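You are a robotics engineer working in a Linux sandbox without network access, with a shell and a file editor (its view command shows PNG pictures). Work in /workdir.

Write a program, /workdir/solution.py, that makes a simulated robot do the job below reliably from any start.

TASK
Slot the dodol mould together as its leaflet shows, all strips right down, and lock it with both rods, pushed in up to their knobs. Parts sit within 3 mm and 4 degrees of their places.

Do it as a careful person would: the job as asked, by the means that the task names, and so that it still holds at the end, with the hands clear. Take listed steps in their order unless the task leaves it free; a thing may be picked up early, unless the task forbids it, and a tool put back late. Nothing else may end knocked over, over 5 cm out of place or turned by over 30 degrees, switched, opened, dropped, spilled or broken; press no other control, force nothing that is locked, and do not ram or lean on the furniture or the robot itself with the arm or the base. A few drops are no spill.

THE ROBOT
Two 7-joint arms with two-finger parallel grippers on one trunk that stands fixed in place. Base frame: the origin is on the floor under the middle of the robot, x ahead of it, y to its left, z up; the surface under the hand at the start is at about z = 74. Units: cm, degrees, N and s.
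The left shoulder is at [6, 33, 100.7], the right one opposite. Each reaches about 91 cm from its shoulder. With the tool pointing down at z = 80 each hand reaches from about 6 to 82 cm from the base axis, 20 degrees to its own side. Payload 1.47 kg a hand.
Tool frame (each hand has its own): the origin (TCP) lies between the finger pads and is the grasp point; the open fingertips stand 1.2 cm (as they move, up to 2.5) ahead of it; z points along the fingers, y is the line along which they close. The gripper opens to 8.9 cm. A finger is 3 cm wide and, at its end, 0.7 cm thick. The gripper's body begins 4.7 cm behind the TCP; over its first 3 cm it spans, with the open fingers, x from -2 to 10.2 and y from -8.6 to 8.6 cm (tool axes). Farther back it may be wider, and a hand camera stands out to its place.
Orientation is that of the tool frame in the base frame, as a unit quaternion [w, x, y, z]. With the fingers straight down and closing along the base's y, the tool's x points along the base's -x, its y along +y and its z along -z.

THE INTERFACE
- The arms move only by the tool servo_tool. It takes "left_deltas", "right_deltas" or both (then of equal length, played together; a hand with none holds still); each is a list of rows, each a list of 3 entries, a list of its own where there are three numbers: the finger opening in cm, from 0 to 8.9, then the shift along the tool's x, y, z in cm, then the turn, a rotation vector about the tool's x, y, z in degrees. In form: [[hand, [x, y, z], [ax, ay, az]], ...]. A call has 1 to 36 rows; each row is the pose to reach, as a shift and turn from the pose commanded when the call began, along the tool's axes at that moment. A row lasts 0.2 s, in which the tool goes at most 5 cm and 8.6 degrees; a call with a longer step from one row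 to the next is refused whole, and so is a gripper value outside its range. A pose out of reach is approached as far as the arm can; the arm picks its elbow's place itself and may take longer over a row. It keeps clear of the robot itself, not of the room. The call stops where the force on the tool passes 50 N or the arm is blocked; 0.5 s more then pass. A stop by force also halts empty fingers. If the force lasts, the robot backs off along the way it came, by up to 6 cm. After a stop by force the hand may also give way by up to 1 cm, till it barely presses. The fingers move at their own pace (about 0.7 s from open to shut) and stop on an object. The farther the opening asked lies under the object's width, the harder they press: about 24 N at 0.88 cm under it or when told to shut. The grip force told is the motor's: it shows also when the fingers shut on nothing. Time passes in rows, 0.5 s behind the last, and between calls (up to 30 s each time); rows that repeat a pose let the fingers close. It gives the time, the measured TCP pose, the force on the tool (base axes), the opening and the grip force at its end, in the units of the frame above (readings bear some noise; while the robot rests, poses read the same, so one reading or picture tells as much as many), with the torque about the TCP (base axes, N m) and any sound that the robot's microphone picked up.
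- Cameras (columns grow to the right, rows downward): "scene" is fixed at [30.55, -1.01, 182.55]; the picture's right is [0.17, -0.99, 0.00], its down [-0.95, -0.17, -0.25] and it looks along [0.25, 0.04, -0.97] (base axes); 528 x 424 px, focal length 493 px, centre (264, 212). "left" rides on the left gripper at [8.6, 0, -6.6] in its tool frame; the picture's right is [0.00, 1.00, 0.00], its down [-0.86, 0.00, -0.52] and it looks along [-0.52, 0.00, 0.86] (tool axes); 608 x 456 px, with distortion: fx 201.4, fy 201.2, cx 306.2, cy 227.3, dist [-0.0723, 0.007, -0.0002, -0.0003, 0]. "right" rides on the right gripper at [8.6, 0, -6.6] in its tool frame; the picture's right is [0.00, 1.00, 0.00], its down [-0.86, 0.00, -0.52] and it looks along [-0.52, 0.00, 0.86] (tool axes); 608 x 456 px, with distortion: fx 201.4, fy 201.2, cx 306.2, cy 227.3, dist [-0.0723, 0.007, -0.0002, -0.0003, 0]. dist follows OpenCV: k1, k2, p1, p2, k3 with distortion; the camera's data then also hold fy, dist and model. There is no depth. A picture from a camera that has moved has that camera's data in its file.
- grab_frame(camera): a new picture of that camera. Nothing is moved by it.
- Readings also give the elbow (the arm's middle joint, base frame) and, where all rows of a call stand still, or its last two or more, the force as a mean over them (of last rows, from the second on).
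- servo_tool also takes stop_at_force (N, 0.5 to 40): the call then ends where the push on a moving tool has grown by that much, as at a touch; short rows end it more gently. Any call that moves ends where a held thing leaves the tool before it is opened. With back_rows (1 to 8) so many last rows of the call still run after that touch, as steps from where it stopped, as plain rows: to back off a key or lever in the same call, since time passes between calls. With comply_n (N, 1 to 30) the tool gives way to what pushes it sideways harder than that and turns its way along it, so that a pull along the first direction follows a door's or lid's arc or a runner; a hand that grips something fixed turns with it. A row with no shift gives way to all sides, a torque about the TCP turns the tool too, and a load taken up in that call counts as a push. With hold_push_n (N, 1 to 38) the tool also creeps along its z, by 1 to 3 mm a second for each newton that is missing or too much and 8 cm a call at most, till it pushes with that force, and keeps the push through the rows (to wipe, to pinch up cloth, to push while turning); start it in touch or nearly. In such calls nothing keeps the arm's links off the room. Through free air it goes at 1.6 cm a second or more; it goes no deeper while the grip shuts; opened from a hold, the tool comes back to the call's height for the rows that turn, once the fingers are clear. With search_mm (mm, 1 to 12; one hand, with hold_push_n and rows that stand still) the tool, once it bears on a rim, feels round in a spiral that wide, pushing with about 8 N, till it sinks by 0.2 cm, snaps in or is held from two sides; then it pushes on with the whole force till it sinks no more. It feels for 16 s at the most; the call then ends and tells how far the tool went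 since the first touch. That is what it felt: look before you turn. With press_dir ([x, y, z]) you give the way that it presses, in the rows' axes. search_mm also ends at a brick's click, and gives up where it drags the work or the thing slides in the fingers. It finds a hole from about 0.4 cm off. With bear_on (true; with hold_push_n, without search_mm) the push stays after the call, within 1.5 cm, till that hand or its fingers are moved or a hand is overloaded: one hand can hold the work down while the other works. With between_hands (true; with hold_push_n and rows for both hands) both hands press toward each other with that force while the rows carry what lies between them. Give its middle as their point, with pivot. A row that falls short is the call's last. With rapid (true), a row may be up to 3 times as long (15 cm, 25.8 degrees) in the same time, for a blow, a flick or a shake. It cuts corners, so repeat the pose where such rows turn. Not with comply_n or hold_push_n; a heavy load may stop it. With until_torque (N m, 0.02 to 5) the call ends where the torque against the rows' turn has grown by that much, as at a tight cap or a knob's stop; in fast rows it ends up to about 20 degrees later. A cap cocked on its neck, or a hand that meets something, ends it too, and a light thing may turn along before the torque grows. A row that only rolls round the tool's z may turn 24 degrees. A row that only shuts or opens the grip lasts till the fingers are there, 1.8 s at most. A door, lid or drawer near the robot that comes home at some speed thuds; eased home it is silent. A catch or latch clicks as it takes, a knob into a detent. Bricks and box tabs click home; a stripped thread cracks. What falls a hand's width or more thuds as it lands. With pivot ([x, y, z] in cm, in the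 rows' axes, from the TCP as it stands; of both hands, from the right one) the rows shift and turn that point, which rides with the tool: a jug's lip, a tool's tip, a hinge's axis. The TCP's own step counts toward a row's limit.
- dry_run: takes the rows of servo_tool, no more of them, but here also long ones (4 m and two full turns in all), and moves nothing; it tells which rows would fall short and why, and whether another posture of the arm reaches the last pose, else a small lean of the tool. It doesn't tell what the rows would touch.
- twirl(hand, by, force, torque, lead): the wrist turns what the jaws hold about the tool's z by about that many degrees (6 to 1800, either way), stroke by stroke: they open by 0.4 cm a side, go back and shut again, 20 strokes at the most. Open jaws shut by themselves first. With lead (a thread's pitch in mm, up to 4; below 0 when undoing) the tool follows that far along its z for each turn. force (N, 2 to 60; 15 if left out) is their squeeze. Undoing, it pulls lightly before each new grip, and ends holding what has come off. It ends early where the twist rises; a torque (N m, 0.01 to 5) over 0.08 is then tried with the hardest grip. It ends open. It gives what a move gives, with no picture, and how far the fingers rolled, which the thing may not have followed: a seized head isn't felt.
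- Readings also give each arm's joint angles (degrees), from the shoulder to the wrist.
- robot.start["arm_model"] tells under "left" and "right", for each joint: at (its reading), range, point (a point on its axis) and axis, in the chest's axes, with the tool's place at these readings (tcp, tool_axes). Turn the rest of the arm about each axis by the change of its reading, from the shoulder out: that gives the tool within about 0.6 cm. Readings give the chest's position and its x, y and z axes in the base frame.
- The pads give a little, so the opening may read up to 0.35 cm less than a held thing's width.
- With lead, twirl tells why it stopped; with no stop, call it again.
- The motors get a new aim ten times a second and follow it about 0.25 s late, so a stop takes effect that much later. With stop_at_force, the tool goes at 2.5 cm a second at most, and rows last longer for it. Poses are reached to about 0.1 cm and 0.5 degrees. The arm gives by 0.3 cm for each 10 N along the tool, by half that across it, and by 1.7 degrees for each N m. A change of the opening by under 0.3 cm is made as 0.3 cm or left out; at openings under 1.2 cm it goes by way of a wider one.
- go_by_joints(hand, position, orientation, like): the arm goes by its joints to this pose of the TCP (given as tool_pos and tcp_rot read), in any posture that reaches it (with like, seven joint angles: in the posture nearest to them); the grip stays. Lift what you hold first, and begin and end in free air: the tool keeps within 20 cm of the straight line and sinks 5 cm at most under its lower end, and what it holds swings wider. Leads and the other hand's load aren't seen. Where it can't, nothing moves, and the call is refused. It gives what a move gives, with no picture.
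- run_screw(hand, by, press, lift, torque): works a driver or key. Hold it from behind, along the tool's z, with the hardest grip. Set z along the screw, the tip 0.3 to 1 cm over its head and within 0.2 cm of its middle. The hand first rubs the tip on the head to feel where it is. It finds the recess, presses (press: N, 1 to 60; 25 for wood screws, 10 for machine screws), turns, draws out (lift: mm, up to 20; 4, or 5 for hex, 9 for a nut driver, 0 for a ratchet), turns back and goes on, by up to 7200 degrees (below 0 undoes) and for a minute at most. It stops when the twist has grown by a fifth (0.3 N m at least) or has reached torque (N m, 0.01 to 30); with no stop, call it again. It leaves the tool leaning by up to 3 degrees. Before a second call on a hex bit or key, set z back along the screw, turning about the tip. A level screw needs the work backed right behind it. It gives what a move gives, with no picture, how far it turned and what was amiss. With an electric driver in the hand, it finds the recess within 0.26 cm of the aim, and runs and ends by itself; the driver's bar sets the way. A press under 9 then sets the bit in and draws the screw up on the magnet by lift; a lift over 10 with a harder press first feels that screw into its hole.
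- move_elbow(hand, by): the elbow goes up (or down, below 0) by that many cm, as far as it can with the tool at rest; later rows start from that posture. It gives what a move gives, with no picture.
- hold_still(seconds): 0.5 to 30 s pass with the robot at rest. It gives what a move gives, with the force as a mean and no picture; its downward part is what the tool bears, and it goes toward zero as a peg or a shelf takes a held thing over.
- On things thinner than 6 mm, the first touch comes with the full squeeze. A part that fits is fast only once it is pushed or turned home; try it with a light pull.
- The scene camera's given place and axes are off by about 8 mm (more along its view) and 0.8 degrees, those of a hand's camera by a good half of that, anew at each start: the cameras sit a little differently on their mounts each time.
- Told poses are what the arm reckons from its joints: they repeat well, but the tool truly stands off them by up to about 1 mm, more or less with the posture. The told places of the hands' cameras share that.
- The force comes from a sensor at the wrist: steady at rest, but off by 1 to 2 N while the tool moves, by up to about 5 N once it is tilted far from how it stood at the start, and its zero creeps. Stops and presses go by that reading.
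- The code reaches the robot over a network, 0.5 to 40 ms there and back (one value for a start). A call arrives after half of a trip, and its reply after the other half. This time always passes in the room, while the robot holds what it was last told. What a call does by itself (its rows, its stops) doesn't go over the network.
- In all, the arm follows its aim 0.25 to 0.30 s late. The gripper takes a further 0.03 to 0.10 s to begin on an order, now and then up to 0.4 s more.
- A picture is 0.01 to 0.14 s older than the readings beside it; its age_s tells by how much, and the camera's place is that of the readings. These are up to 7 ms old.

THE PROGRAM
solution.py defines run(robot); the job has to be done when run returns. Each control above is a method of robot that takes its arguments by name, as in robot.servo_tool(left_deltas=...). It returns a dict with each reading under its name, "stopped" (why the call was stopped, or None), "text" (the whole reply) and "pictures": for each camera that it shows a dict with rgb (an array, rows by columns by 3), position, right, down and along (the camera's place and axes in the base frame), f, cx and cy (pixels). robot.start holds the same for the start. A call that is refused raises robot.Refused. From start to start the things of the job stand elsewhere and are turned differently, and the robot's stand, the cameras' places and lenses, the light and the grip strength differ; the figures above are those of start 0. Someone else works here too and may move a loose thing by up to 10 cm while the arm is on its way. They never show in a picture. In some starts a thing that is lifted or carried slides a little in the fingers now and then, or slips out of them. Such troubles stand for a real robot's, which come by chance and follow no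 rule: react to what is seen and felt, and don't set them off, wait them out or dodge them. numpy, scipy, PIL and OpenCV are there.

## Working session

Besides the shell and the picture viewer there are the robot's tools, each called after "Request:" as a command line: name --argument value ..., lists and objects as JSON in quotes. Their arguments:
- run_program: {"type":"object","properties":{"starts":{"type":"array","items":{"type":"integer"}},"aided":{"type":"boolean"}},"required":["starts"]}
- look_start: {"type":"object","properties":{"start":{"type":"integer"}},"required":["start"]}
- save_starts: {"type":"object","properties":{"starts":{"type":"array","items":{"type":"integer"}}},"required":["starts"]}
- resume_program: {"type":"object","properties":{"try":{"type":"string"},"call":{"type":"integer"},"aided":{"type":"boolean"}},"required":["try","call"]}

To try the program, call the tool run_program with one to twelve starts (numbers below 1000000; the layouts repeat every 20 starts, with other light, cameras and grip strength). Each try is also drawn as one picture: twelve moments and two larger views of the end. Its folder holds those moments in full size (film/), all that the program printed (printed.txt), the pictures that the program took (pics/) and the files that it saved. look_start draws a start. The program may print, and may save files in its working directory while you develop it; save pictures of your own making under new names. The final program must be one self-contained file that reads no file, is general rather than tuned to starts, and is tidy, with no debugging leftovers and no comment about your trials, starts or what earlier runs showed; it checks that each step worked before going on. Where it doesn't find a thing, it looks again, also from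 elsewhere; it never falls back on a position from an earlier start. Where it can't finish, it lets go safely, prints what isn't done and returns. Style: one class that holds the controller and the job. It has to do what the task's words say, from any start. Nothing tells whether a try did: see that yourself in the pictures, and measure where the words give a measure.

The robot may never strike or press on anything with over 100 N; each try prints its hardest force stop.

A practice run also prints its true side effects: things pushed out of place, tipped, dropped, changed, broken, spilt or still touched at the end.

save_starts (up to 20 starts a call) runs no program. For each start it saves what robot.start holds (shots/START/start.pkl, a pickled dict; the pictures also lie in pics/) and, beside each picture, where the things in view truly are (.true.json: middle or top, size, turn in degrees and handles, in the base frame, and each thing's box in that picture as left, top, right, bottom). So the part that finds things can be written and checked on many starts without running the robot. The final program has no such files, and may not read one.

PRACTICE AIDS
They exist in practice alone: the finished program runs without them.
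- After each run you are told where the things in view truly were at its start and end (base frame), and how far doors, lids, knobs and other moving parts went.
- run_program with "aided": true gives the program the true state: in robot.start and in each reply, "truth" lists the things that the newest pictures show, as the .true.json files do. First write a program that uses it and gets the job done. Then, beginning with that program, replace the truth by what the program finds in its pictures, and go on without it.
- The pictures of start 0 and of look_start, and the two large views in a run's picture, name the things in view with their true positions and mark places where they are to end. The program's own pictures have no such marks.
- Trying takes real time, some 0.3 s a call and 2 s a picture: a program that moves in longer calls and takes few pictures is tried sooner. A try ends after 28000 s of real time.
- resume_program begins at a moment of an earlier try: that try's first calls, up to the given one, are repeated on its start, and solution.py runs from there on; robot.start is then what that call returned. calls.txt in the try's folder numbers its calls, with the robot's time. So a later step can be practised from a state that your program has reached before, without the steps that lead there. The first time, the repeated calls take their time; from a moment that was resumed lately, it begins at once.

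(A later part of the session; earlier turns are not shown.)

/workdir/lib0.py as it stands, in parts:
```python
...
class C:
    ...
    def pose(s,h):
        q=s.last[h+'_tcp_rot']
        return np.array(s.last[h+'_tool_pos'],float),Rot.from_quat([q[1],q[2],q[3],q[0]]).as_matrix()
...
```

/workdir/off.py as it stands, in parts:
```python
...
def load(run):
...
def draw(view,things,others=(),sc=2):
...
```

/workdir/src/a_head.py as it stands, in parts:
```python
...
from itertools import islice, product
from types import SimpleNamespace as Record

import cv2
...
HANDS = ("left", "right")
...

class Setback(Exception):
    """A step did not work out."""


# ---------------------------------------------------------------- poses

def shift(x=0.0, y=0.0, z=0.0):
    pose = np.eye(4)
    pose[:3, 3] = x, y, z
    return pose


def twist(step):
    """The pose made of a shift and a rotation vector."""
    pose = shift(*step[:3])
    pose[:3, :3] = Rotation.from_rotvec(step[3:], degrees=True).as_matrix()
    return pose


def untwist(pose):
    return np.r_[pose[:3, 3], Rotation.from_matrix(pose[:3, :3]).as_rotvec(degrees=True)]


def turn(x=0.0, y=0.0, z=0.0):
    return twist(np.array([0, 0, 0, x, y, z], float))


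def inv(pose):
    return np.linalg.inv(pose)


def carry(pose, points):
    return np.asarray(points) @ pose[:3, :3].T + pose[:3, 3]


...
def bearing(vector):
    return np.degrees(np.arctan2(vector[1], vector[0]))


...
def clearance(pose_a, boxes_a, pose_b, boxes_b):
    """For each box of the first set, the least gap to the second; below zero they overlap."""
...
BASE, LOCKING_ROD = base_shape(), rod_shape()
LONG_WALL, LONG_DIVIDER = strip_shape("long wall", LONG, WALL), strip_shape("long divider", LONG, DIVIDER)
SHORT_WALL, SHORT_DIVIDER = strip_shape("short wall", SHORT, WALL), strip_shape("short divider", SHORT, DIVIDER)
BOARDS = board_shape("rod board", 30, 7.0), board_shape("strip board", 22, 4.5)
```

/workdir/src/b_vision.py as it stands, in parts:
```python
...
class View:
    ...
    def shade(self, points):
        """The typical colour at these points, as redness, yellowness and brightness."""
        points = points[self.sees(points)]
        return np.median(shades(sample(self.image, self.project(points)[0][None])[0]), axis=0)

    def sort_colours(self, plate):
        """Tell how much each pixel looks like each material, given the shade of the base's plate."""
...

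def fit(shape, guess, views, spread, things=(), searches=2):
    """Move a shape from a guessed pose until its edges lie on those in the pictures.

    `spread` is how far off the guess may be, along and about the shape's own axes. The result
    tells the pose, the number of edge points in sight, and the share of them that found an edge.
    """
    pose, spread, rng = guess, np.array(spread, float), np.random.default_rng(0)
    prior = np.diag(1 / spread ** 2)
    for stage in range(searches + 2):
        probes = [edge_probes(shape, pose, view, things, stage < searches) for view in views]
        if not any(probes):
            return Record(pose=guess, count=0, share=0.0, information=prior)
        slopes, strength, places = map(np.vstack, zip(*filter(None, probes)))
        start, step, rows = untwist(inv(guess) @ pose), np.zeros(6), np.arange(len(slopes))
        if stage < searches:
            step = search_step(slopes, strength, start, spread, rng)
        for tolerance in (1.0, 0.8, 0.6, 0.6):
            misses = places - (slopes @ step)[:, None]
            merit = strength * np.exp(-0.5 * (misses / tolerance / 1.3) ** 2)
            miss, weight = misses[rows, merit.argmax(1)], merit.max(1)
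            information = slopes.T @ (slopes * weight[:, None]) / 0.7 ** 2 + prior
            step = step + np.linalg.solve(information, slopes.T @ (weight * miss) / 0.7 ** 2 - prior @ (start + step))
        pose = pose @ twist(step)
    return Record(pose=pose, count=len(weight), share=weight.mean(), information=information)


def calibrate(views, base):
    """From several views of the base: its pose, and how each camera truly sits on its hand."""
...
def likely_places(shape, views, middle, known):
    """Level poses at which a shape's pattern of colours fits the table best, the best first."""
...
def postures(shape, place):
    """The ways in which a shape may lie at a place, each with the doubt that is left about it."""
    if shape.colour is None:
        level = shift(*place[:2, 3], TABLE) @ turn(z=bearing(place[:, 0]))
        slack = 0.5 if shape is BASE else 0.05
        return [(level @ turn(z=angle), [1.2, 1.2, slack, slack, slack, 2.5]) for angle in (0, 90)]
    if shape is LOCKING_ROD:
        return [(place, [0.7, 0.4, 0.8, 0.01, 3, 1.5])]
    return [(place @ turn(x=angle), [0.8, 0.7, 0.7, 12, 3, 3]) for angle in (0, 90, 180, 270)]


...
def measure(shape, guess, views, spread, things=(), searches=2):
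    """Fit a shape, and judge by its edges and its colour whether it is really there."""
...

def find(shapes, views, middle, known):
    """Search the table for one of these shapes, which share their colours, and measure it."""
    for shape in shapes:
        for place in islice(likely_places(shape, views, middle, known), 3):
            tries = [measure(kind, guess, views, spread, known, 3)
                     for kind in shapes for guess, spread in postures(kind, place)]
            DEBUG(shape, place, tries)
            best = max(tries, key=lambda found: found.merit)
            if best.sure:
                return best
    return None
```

```bash
cd /workdir && python3 - <<'E'
s=open('src/a_head.py').read()
s=s.replace('from types import SimpleNamespace as Record\n','')
s=s.replace('''class Setback(Exception):
    """A step did not work out."""
''','''class Setback(Exception):
    """A step did not work out."""


class Record:
    """A few named values."""

    def __init__(self, **values):
        vars(self).update(values)
''')
open('src/a_head.py','w').write(s)
E
python3 t3.py 006_start0 006_start13 | cut -c1-170
```

```text
    base [56.   7.5 76.8] 175 b0:0.68/1.00/0.2 b1:0.17/1.00/0.0 006_start0 [ 55.75   7.43  73.86   0.3    0.76 174.24] 0.7516007423400879
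    long wall [55.1  52.82 75.84] 0 l3:0.57/0.84/39.5 s1:0.50/0.86/23.0 l1:0.33/0.81/11.5 s3:0.25/0.82/5.5 long wall [ 0.16 -0.05 -0.07] tilt 92/90 1.7s
    long wall [53.9  39.32 76.9 ] 178 l0:0.61/0.94/37.7 s2:0.53/0.95/22.0 l2:0.46/0.91/19.6 s0:0.41/0.95/13.6 long wall [ 0.09 -0.03  0.02] tilt 0/0 1.7s
    short wall [ 55.4  -26.68  77.14] 5 s0:0.57/0.90/28.3 s2:0.30/0.85/6.6 l2:0.27/0.67/3.6 l0:0.25/0.66/2.8 short wall [-0.03  0.06 -0.07] tilt 1/0 1.8s
    short wall [ 53.9  -17.68  77.15] 5 s0:0.54/0.92/27.8 l2:0.38/0.70/8.3 s2:0.29/0.85/7.0 l0:0.26/0.63/2.6 short wall [-0.04  0.1  -0.04] tilt 1/0 1.9s
    long divider [53.9  35.42 78.29] 178 l0:0.64/0.98/9.2 s2:0.56/0.96/5.2 l2:0.43/0.90/3.5 s0:0.31/0.95/1.6 long divider [ 0.07 -0.02  0.07] tilt 0/0 1.8s
    long divider [54.2  48.32 77.98] 178 l0:0.62/0.99/8.8 l2:0.44/0.89/3.6 s0:0.44/0.93/3.0 s2:0.34/0.85/1.4 long divider [ 0.05 -0.02 -0.04] tilt 0/0 1.8s
    short divider [ 54.5  -22.18  78.28] 5 s0:0.53/1.00/6.0 s2:0.40/0.90/2.7 l2:0.30/0.79/1.4 l0:0.32/0.76/1.4 short divider [-0.04  0.05 -0.12] tilt 0/0 2.0s
    short divider [ 56.   -31.18  78.25] 5 s0:0.43/1.00/3.8 s2:0.41/0.91/2.6 l0:0.31/0.72/1.1 l2:0.22/0.33/-0.4 short divider [-0.08 -0.35 -0.04] tilt 15/0 2.0s
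    short divider [ 53.6  -12.88  78.21] 5 s0:0.58/1.00/6.9 s2:0.38/0.90/2.4 l2:0.29/0.76/1.2 l0:0.31/0.73/1.2 short divider [-0.05  0.04 -0.01] tilt 1/0 2.3s
    rod [53.6  27.32 76.  ] -3 r0:0.52/0.91/7.2 rod [ 0.12 -0.12  0.14] tilt 0/0 2.1s
    rod [53.6  30.92 76.04] -3 r0:0.55/0.91/8.5 rod [ 0.14 -0.02  0.05] tilt 0/0 2.0s
    rod board [53.9  37.82 74.5 ] 178 r0:0.45/1.00/0.1 s3:0.35/1.00/0.1 r1:0.29/1.00/0.0 s2:0.29/1.00/0.0 rod board [ 0.17 -0.03  0.07] tilt 0/0 0.9s
    rod board [ 58.1  -21.88  74.5 ] 5 s2:0.58/1.00/0.2 r0:0.33/1.00/0.1 s3:0.31/1.00/0.0 r1:0.29/1.00/0.0 strip board [-0.05  0.03  0.09] tilt 0/0 0.9s
    base [69.8 -2.1 76.8] 5 b0:0.69/1.00/0.2 b1:0.23/1.00/0.0 006_start13 [70.41 -2.49 73.21 -0.19  0.51  5.79] 0.7272083759307861
    long wall [ 65.64 -37.74  77.3 ] 0 l2:0.46/0.84/15.3 s0:0.40/0.86/9.7 l0:0.29/0.83/5.8 s2:0.29/0.85/5.1 long wall [  1.66 -67.92  -0.04] tilt 180/0 1.7s
    long wall [64.44 34.86 76.74] 178 l0:0.69/0.96/51.7 s2:0.59/0.97/29.3 l2:0.49/0.93/24.7 s0:0.40/0.96/13.4 long wall [ 0.01 -0.01 -0.05] tilt 0/0 1.6s
    short wall [ 55.14 -30.54  75.73] 92 s3:0.60/0.99/38.8 s1:0.42/0.98/19.0 l1:0.44/0.78/15.2 s0:0.34/0.92/6.6 short wall [ 0.06 -0.03  0.04] tilt 105/105 1.7s
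    short wall [67.44 30.06 76.93] 0 s2:0.59/0.86/25.6 s0:0.43/0.85/13.4 l0:0.47/0.70/11.8 l2:0.35/0.75/7.9 short wall [11.24 60.63  1.95] tilt 180/105 1.8s
    long divider [64.14 26.16 78.2 ] 178 l0:0.72/0.99/11.9 s2:0.64/0.98/7.4 l2:0.48/0.90/4.5 s0:0.42/0.94/3.0 long divider [-0.01 -0.   -0.03] tilt 0/0 1.8s
    long divider [64.44 39.36 78.42] 178 l0:0.72/0.99/10.6 s2:0.64/0.98/6.9 l2:0.49/0.92/4.4 s0:0.45/0.96/3.1 long divider [-0.08 -0.01 -0.06] tilt 0/0 1.7s
    short divider [ 68.64 -23.94  78.11] 178 s2:0.43/0.90/2.8 l0:0.34/0.76/1.5 l2:0.31/0.80/1.5 s0:0.28/0.40/-0.3 short divider [-0.02 -0.06 -0.04] tilt 178/0 2.0s
    short divider [ 68.34 -33.24  78.09] 178 s0:0.61/1.00/6.9 s2:0.44/0.93/2.9 l2:0.36/0.81/1.9 l0:0.37/0.78/1.7 short divider [ 0.05  0.01 -0.05] tilt 0/0 1.9s
    short divider [ 68.34 -42.54  78.34] 178 s0:0.57/1.00/6.0 s2:0.42/0.89/2.3 l2:0.36/0.79/1.8 l0:0.32/0.71/1.0 short divider [ 0.03  0.03 -0.05] tilt 0/0 2.0s
    rod [64.14 18.06 76.05] -3 r0:0.50/0.84/5.7 rod [0.02 0.16 0.22] tilt 0/0 2.2s
    rod [64.14 21.96 75.85] -3 r0:0.57/0.89/8.4 rod [ 0.04  0.07 -0.12] tilt 0/0 2.1s
    rod board [64.44 28.56 74.51] 178 r0:0.46/1.00/0.1 s3:0.36/1.00/0.1 s2:0.35/1.00/0.1 r1:0.35/1.00/0.1 rod board [-0.07 -0.01  0.02] tilt 0/0 0.9s
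    rod board [ 71.94 -33.24  74.51] 178 s2:0.56/1.00/0.2 r0:0.38/1.00/0.1 s3:0.27/1.00/0.0 r1:0.26/1.00/0.0 strip board [0.05 0.01 0.09] tilt 0/0 1.0s
```

```bash
cd /workdir && cat > t5.py <<'E'
import off
from off import *
import os
def prep(run):
    V,T=load(run);T.sort(key=lambda t:t.shape is not BASE);B=T[0]
    B.pose,M=calibrate([v for v in V if v.tag!='survey'],B.pose)
    for v in V:v.pose=v.told@M[v.hand]
    pl=carry(B.pose,np.stack(np.meshgrid(np.arange(-8,8.1),np.arange(-8,8.1),[1.8]),-1).reshape(-1,3))
    P={h:np.median([v.shade(pl) for v in V if v.tag=='cal' and v.hand==h],0) for h in HANDS}
    W=[v for v in V if v.tag!='cal']
    for v in W:v.sort_colours(P[v.hand])
    for t in T[1:]:
        t.pose=max((fit(t.shape,t.pose@turn(x=a),W,[.15,.15,.1,1,.5,.5],[o for o in T if o is not t],1) for a in ([0,-2*t.tilt] if t.tilt else [0])),key=lambda f:f.share).pose
    return W,T
if __name__=='__main__':
    D=[prep(r) for r in ('006_start0','006_start13','006_start17')]
    def variant(n0,chains,kids,blurs,gain):
        def search_step(slopes, strength, start, spread, rng):
            chosen = rng.permutation(len(slopes))[:400]
            slopes, strength = slopes[chosen].astype(np.float32), strength[chosen]
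            width, rows = strength.shape[1], np.arange(len(chosen)) * strength.shape[1]
            def scores(cloud):
                places = np.clip(2 * cloud.astype(np.float32) @ slopes.T + width / 2, 0, width - 1).astype(np.int32)
                return gain * field[rows + places].mean(-1) - 0.5 * np.sum(((cloud + start) / spread) ** 2, -1)
            best = rng.normal(size=(n0, 6)) * spread * rng.uniform(0.3, 1.3, (n0, 1)) - start
            best[0] = 0
            for k,blur in enumerate(blurs):
                bell = -0.5 * (np.arange(-10, 11)[None] / 2 / blur) ** 2
                field = np.exp(grey_dilation(np.log(strength + 0.02), structure=bell)).ravel()
                best = best[np.argsort(-scores(best))[:max(int(chains*0.7**k),4)]]
                stiffness = 3 * slopes.T @ slopes / len(slopes) / blur ** 2 + np.diag(4 / spread ** 2)
                for _ in range(2):
                    noise = rng.normal(size=(len(best), kids, 6)) @ np.linalg.cholesky(inv(stiffness)).T
                    noise[:, 0] = 0
                    cloud = best[:, None] + noise * rng.uniform(0.3, 1.5, (len(best), kids, 1))
                    best = cloud[np.arange(len(best)), scores(cloud).argmax(1)]
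            return best[scores(best).argmax()]
        return search_step
    for name,f in (('old',off.search_step),('a',variant(3000,60,12,(2,1.5,1.1,.8,.6),120)),('b',variant(6000,120,12,(1.5,1.2,1,.8,.7,.6),120)),('c',variant(6000,120,12,(1.5,1.2,1,.8,.7,.6),300)),('d',variant(3000,120,12,(2.5,2,1.5,1.2,1,.8,.6),300))):
        off.search_step=f;rng=np.random.default_rng(1);res={};t0=time.time();n=0
        for W,T in D:
            for t in T[1:]:
                if not t.shape.colour:continue
                sp=np.array([.8,.7,.7,12,3,3]) if t.shape is not LOCKING_ROD else np.array([.7,.4,.8,.01,3,1.5])
                for k in range(2):
                    g=t.pose@twist(rng.normal(size=6)*sp*.7);r=off.fit(t.shape,g,W,sp,[o for o in T if o is not t and (o.shape is BASE or k)],3);e=untwist(inv(t.pose)@r.pose);n+=1
                    res.setdefault(t.shape.name,[]).append(np.abs(e[:3]).max()<.15 and (abs(e[3])<3 or t.shape is LOCKING_ROD))
        print(name,{k:round(np.mean(v),2) for k,v in res.items()},(time.time()-t0)/n)
E
python3 t5.py | sed 's/np.float64//g'
```

```text
old {'long divider': (1.0), 'long wall': (1.0), 'short divider': (0.89), 'short wall': (1.0), 'rod': (0.5)} 0.11208063183408795
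a {'long divider': (1.0), 'long wall': (1.0), 'short divider': (0.89), 'short wall': (1.0), 'rod': (0.42)} 0.12432364983992143
b {'long divider': (1.0), 'long wall': (1.0), 'short divider': (0.89), 'short wall': (1.0), 'rod': (0.5)} 0.15192325909932455
c {'long divider': (1.0), 'long wall': (1.0), 'short divider': (0.89), 'short wall': (1.0), 'rod': (0.83)} 0.15026706637758197
d {'long divider': (1.0), 'long wall': (1.0), 'short divider': (0.89), 'short wall': (1.0), 'rod': (0.5)} 0.13659374280409378
```

```bash
cd /workdir && python3 - <<'E'
s=open('src/b_vision.py').read()
a=s.index('def search_step');b=s.index('def fit(')
s=s[:a]+'''def search_step(slopes, strength, start, spread, rng):
    """The change of pose that puts the most points on edges: many random tries climb uphill."""
    chosen = rng.permutation(len(slopes))[:400]
    slopes, strength = slopes[chosen].astype(np.float32), strength[chosen]
    width, rows = strength.shape[1], np.arange(len(chosen)) * strength.shape[1]

    def scores(steps):
        places = np.clip(2 * steps.astype(np.float32) @ slopes.T + width / 2, 0, width - 1).astype(np.int32)
        return 300 * field[rows + places].mean(-1) - 0.5 * np.sum(((steps + start) / spread) ** 2, -1)

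    steps = rng.normal(size=(5000, 6)) * spread * rng.uniform(0.3, 1.3, (5000, 1)) - start
    steps[0] = 0
    for blur, kept in ((1.6, 100), (1.2, 60), (1.0, 40), (0.8, 25), (0.6, 12)):
        bell = -0.5 * (np.arange(-10, 11)[None] / 2 / blur) ** 2
        field = np.exp(grey_dilation(np.log(strength + 0.02), structure=bell)).ravel()
        steps = steps[np.argsort(-scores(steps))[:kept]]
        stride = np.linalg.cholesky(inv(3 * slopes.T @ slopes / len(slopes) / blur ** 2 + np.diag(4 / spread ** 2)))
        for _ in range(2):
            sizes = rng.uniform(0.3, 1.5, (kept, 12, 1)) * (np.arange(12) > 0)[:, None]
            tries = steps[:, None] + sizes * rng.normal(size=(kept, 12, 6)) @ stride.T
            steps = tries[np.arange(kept), scores(tries).argmax(1)]
    return steps[scores(steps).argmax()]


'''+s[b:]
s=s.replace('''    return [(place @ turn(x=angle), [0.8, 0.7, 0.7, 12, 3, 3]) for angle in (0, 90, 180, 270)]
''','''    sinks = {"white": (1.4, 0.2), "brown": (0.2, 1.0)}[shape.colour]
    return [(shift(z=-sinks[quarter % 2]) @ place @ turn(x=90 * quarter), [0.9, 0.6, 0.6, 12, 2.5, 2.5])
            for quarter in range(4)]
''')
a=s.index('def find(')
s=s[:a]+'''def overlap(one, other):
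    """Whether two things would have to fill the same space."""
    cores = [np.array([[boxes[:, 0].min(0), boxes[:, 1].max(0)]]) for boxes in (one.shape.boxes, other.shape.boxes)]
    parallel = abs(one.pose[:3, 0] @ other.pose[:3, 0]) > 0.95
    return parallel and clearance(one.pose, cores[0], other.pose, cores[1])[0] < -0.25


def find(shapes, number, views, middle, known):
    """Search the table for a number of things of these shapes, which share their colours."""
    tries = [measure(shape, guess, views, spread, known, 3) for shape in shapes
             for place in islice(likely_places(shape, views, middle, known), number + 1)
             for guess, spread in postures(shape, place)]
    DEBUG(tries)
    found = []
    for best in sorted(tries, key=lambda one: -one.merit):
        if best.sure and not any(overlap(best, other) for other in found):
            found.append(best)
    return found[:number]
'''
open('src/b_vision.py','w').write(s)
E
cat > t3.py <<'E'
import off
from off import *
last=[]
def dbg(tries): last[:]=tries
off.DEBUG=dbg
for run in sys.argv[1:]:
    V,T=load(run);T.sort(key=lambda t:t.shape is not BASE);t0=time.time()
    F=[v for v in V if v.tag=='first']
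    area=np.stack(np.meshgrid(np.arange(45,85.),np.arange(-50,50.),[74.]),-1).reshape(-1,3)
    for v in F:v.sort_colours(v.shade(area)+[.02,.1,.35])
    B=find([BASE],1,F[:1],np.array([62,0,74.]),[])[0]
    if abs(bearing(B.pose[:,0]))>90:B.pose=B.pose@turn(z=180)
    B.pose,M=calibrate([v for v in V if v.tag!='survey'],B.pose)
    for v in V:v.pose=v.told@M[v.hand]
    pl=carry(B.pose,np.stack(np.meshgrid(np.arange(-8,8.1),np.arange(-8,8.1),[1.8]),-1).reshape(-1,3))
    P={h:np.median([v.shade(pl) for v in V if v.tag=='cal' and v.hand==h],0) for h in HANDS}
    W=[v for v in V if v.tag!='cal']
    for v in W:v.sort_colours(P[v.hand])
    K=[B]
    for shapes,n in (([LONG_WALL,SHORT_WALL],4),([LONG_DIVIDER,SHORT_DIVIDER],5),([LOCKING_ROD],2),(BOARDS,2)):
        Fd=find(shapes,n,W,B.pose[:3,3],K);K+=Fd
        if len(Fd)<n:print('MISSING',shapes[0].name)
        for f in Fd:
            t=min((t for t in T if t.shape is f.shape),key=lambda t:np.linalg.norm(t.pose[:3,3]-f.pose[:3,3]));e=f.pose[:3,3]-t.pose[:3,3];tl=np.degrees(np.arccos(f.pose[2,2]))
            riv=max([o.merit for o in last if overlap(o,f) and (o.shape is not f.shape or o.pose[:3,2]@f.pose[:3,2]<.7)]+[0])
            if np.abs(e).max()>.15 or abs(tl-t.tilt)>3 or riv>.65*f.merit or f.share<.45:print('  ',f.shape.name,e,'tilt %.0f/%d'%(tl,t.tilt),'share %.2f col %.2f rival %.2f'%(f.share,f.coloured,riv/f.merit))
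    print(run,'%.0fs'%(time.time()-t0))
E
python3 t3.py 006_start0 006_start13 006_start17 006_start11
```

```text
   long wall [ 0.16 -0.05 -0.07] tilt 92/90 share 0.57 col 0.84 rival 0.57
   short divider [-0.18  0.31 -0.1 ] tilt 8/0 share 0.42 col 1.00 rival 0.78
   rod [0.14 0.08 0.16] tilt 1/0 share 0.56 col 0.88 rival 0.00
   rod [0.16 0.13 0.34] tilt 0/0 share 0.49 col 0.84 rival 0.00
MISSING rod board
   rod board [ 0.17 -0.02  0.07] tilt 0/0 share 0.46 col 1.00 rival 0.42
006_start0 24s
   rod [0.01 0.17 0.22] tilt 0/0 share 0.50 col 0.84 rival 0.00
006_start13 25s
   long wall [ 0.01 -0.01  0.17] tilt 0/0 share 0.55 col 0.94 rival 0.59
   long wall [ 0.01 -0.    0.18] tilt 0/0 share 0.53 col 0.93 rival 0.60
   long divider [-0.   -0.    0.18] tilt 0/0 share 0.59 col 0.99 rival 0.56
   long divider [ 0.01 -0.01  0.22] tilt 0/0 share 0.58 col 0.99 rival 0.54
   short divider [ 0.05 -0.01  0.15] tilt 0/0 share 0.58 col 1.00 rival 0.37
   rod [-0.02  0.01  0.27] tilt 1/0 share 0.50 col 0.90 rival 0.00
   rod [-0.01  0.09  0.39] tilt 0/0 share 0.48 col 0.88 rival 0.00
MISSING rod board
   rod board [ 0.12 -0.04  0.17] tilt 0/0 share 0.43 col 1.00 rival 0.57
006_start17 21s
MISSING long wall
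   long wall [ 0.11  0.02 -0.1 ] tilt 1/0 share 0.62 col 0.87 rival 0.77
   short wall [0.13 0.05 0.23] tilt 90/90 share 0.57 col 0.96 rival 0.49
   short divider [29.46 11.72 -1.35] tilt 45/0 share 0.55 col 0.88 rival 1.03
   long divider [ 28.59 -36.68  -0.06] tilt 138/0 share 0.53 col 0.79 rival 0.65
   short divider [-0.02  0.24  0.39] tilt 2/0 share 0.56 col 0.94 rival 0.40
   short divider [-0.03 -0.01  0.2 ] tilt 1/0 share 0.47 col 1.00 rival 0.89
   rod [ 0.16  0.06 -0.03] tilt 0/0 share 0.55 col 0.93 rival 0.00
   rod [ 0.18  0.06 -0.01] tilt 0/0 share 0.56 col 0.93 rival 0.00
   rod board [ 0.14 -0.04  0.1 ] tilt 0/0 share 0.44 col 1.00 rival 0.61
   strip board [ 3.75 59.21 -0.09] tilt 0/0 share 0.37 col 1.00 rival 0.83
006_start11 21s
```

```bash
cd /workdir && cat > t6.py <<'E'
from t5 import *
W,T=prep('006_start0')
a=draw(W[2],T,sc=4)[200:1200,650:1400];b=draw(W[4],T,sc=4)[100:1100,700:1550]
cv2.imwrite('tmp/m.png',np.hstack([a,b]))
E
python3 t6.py
```

```text
(no output)
```

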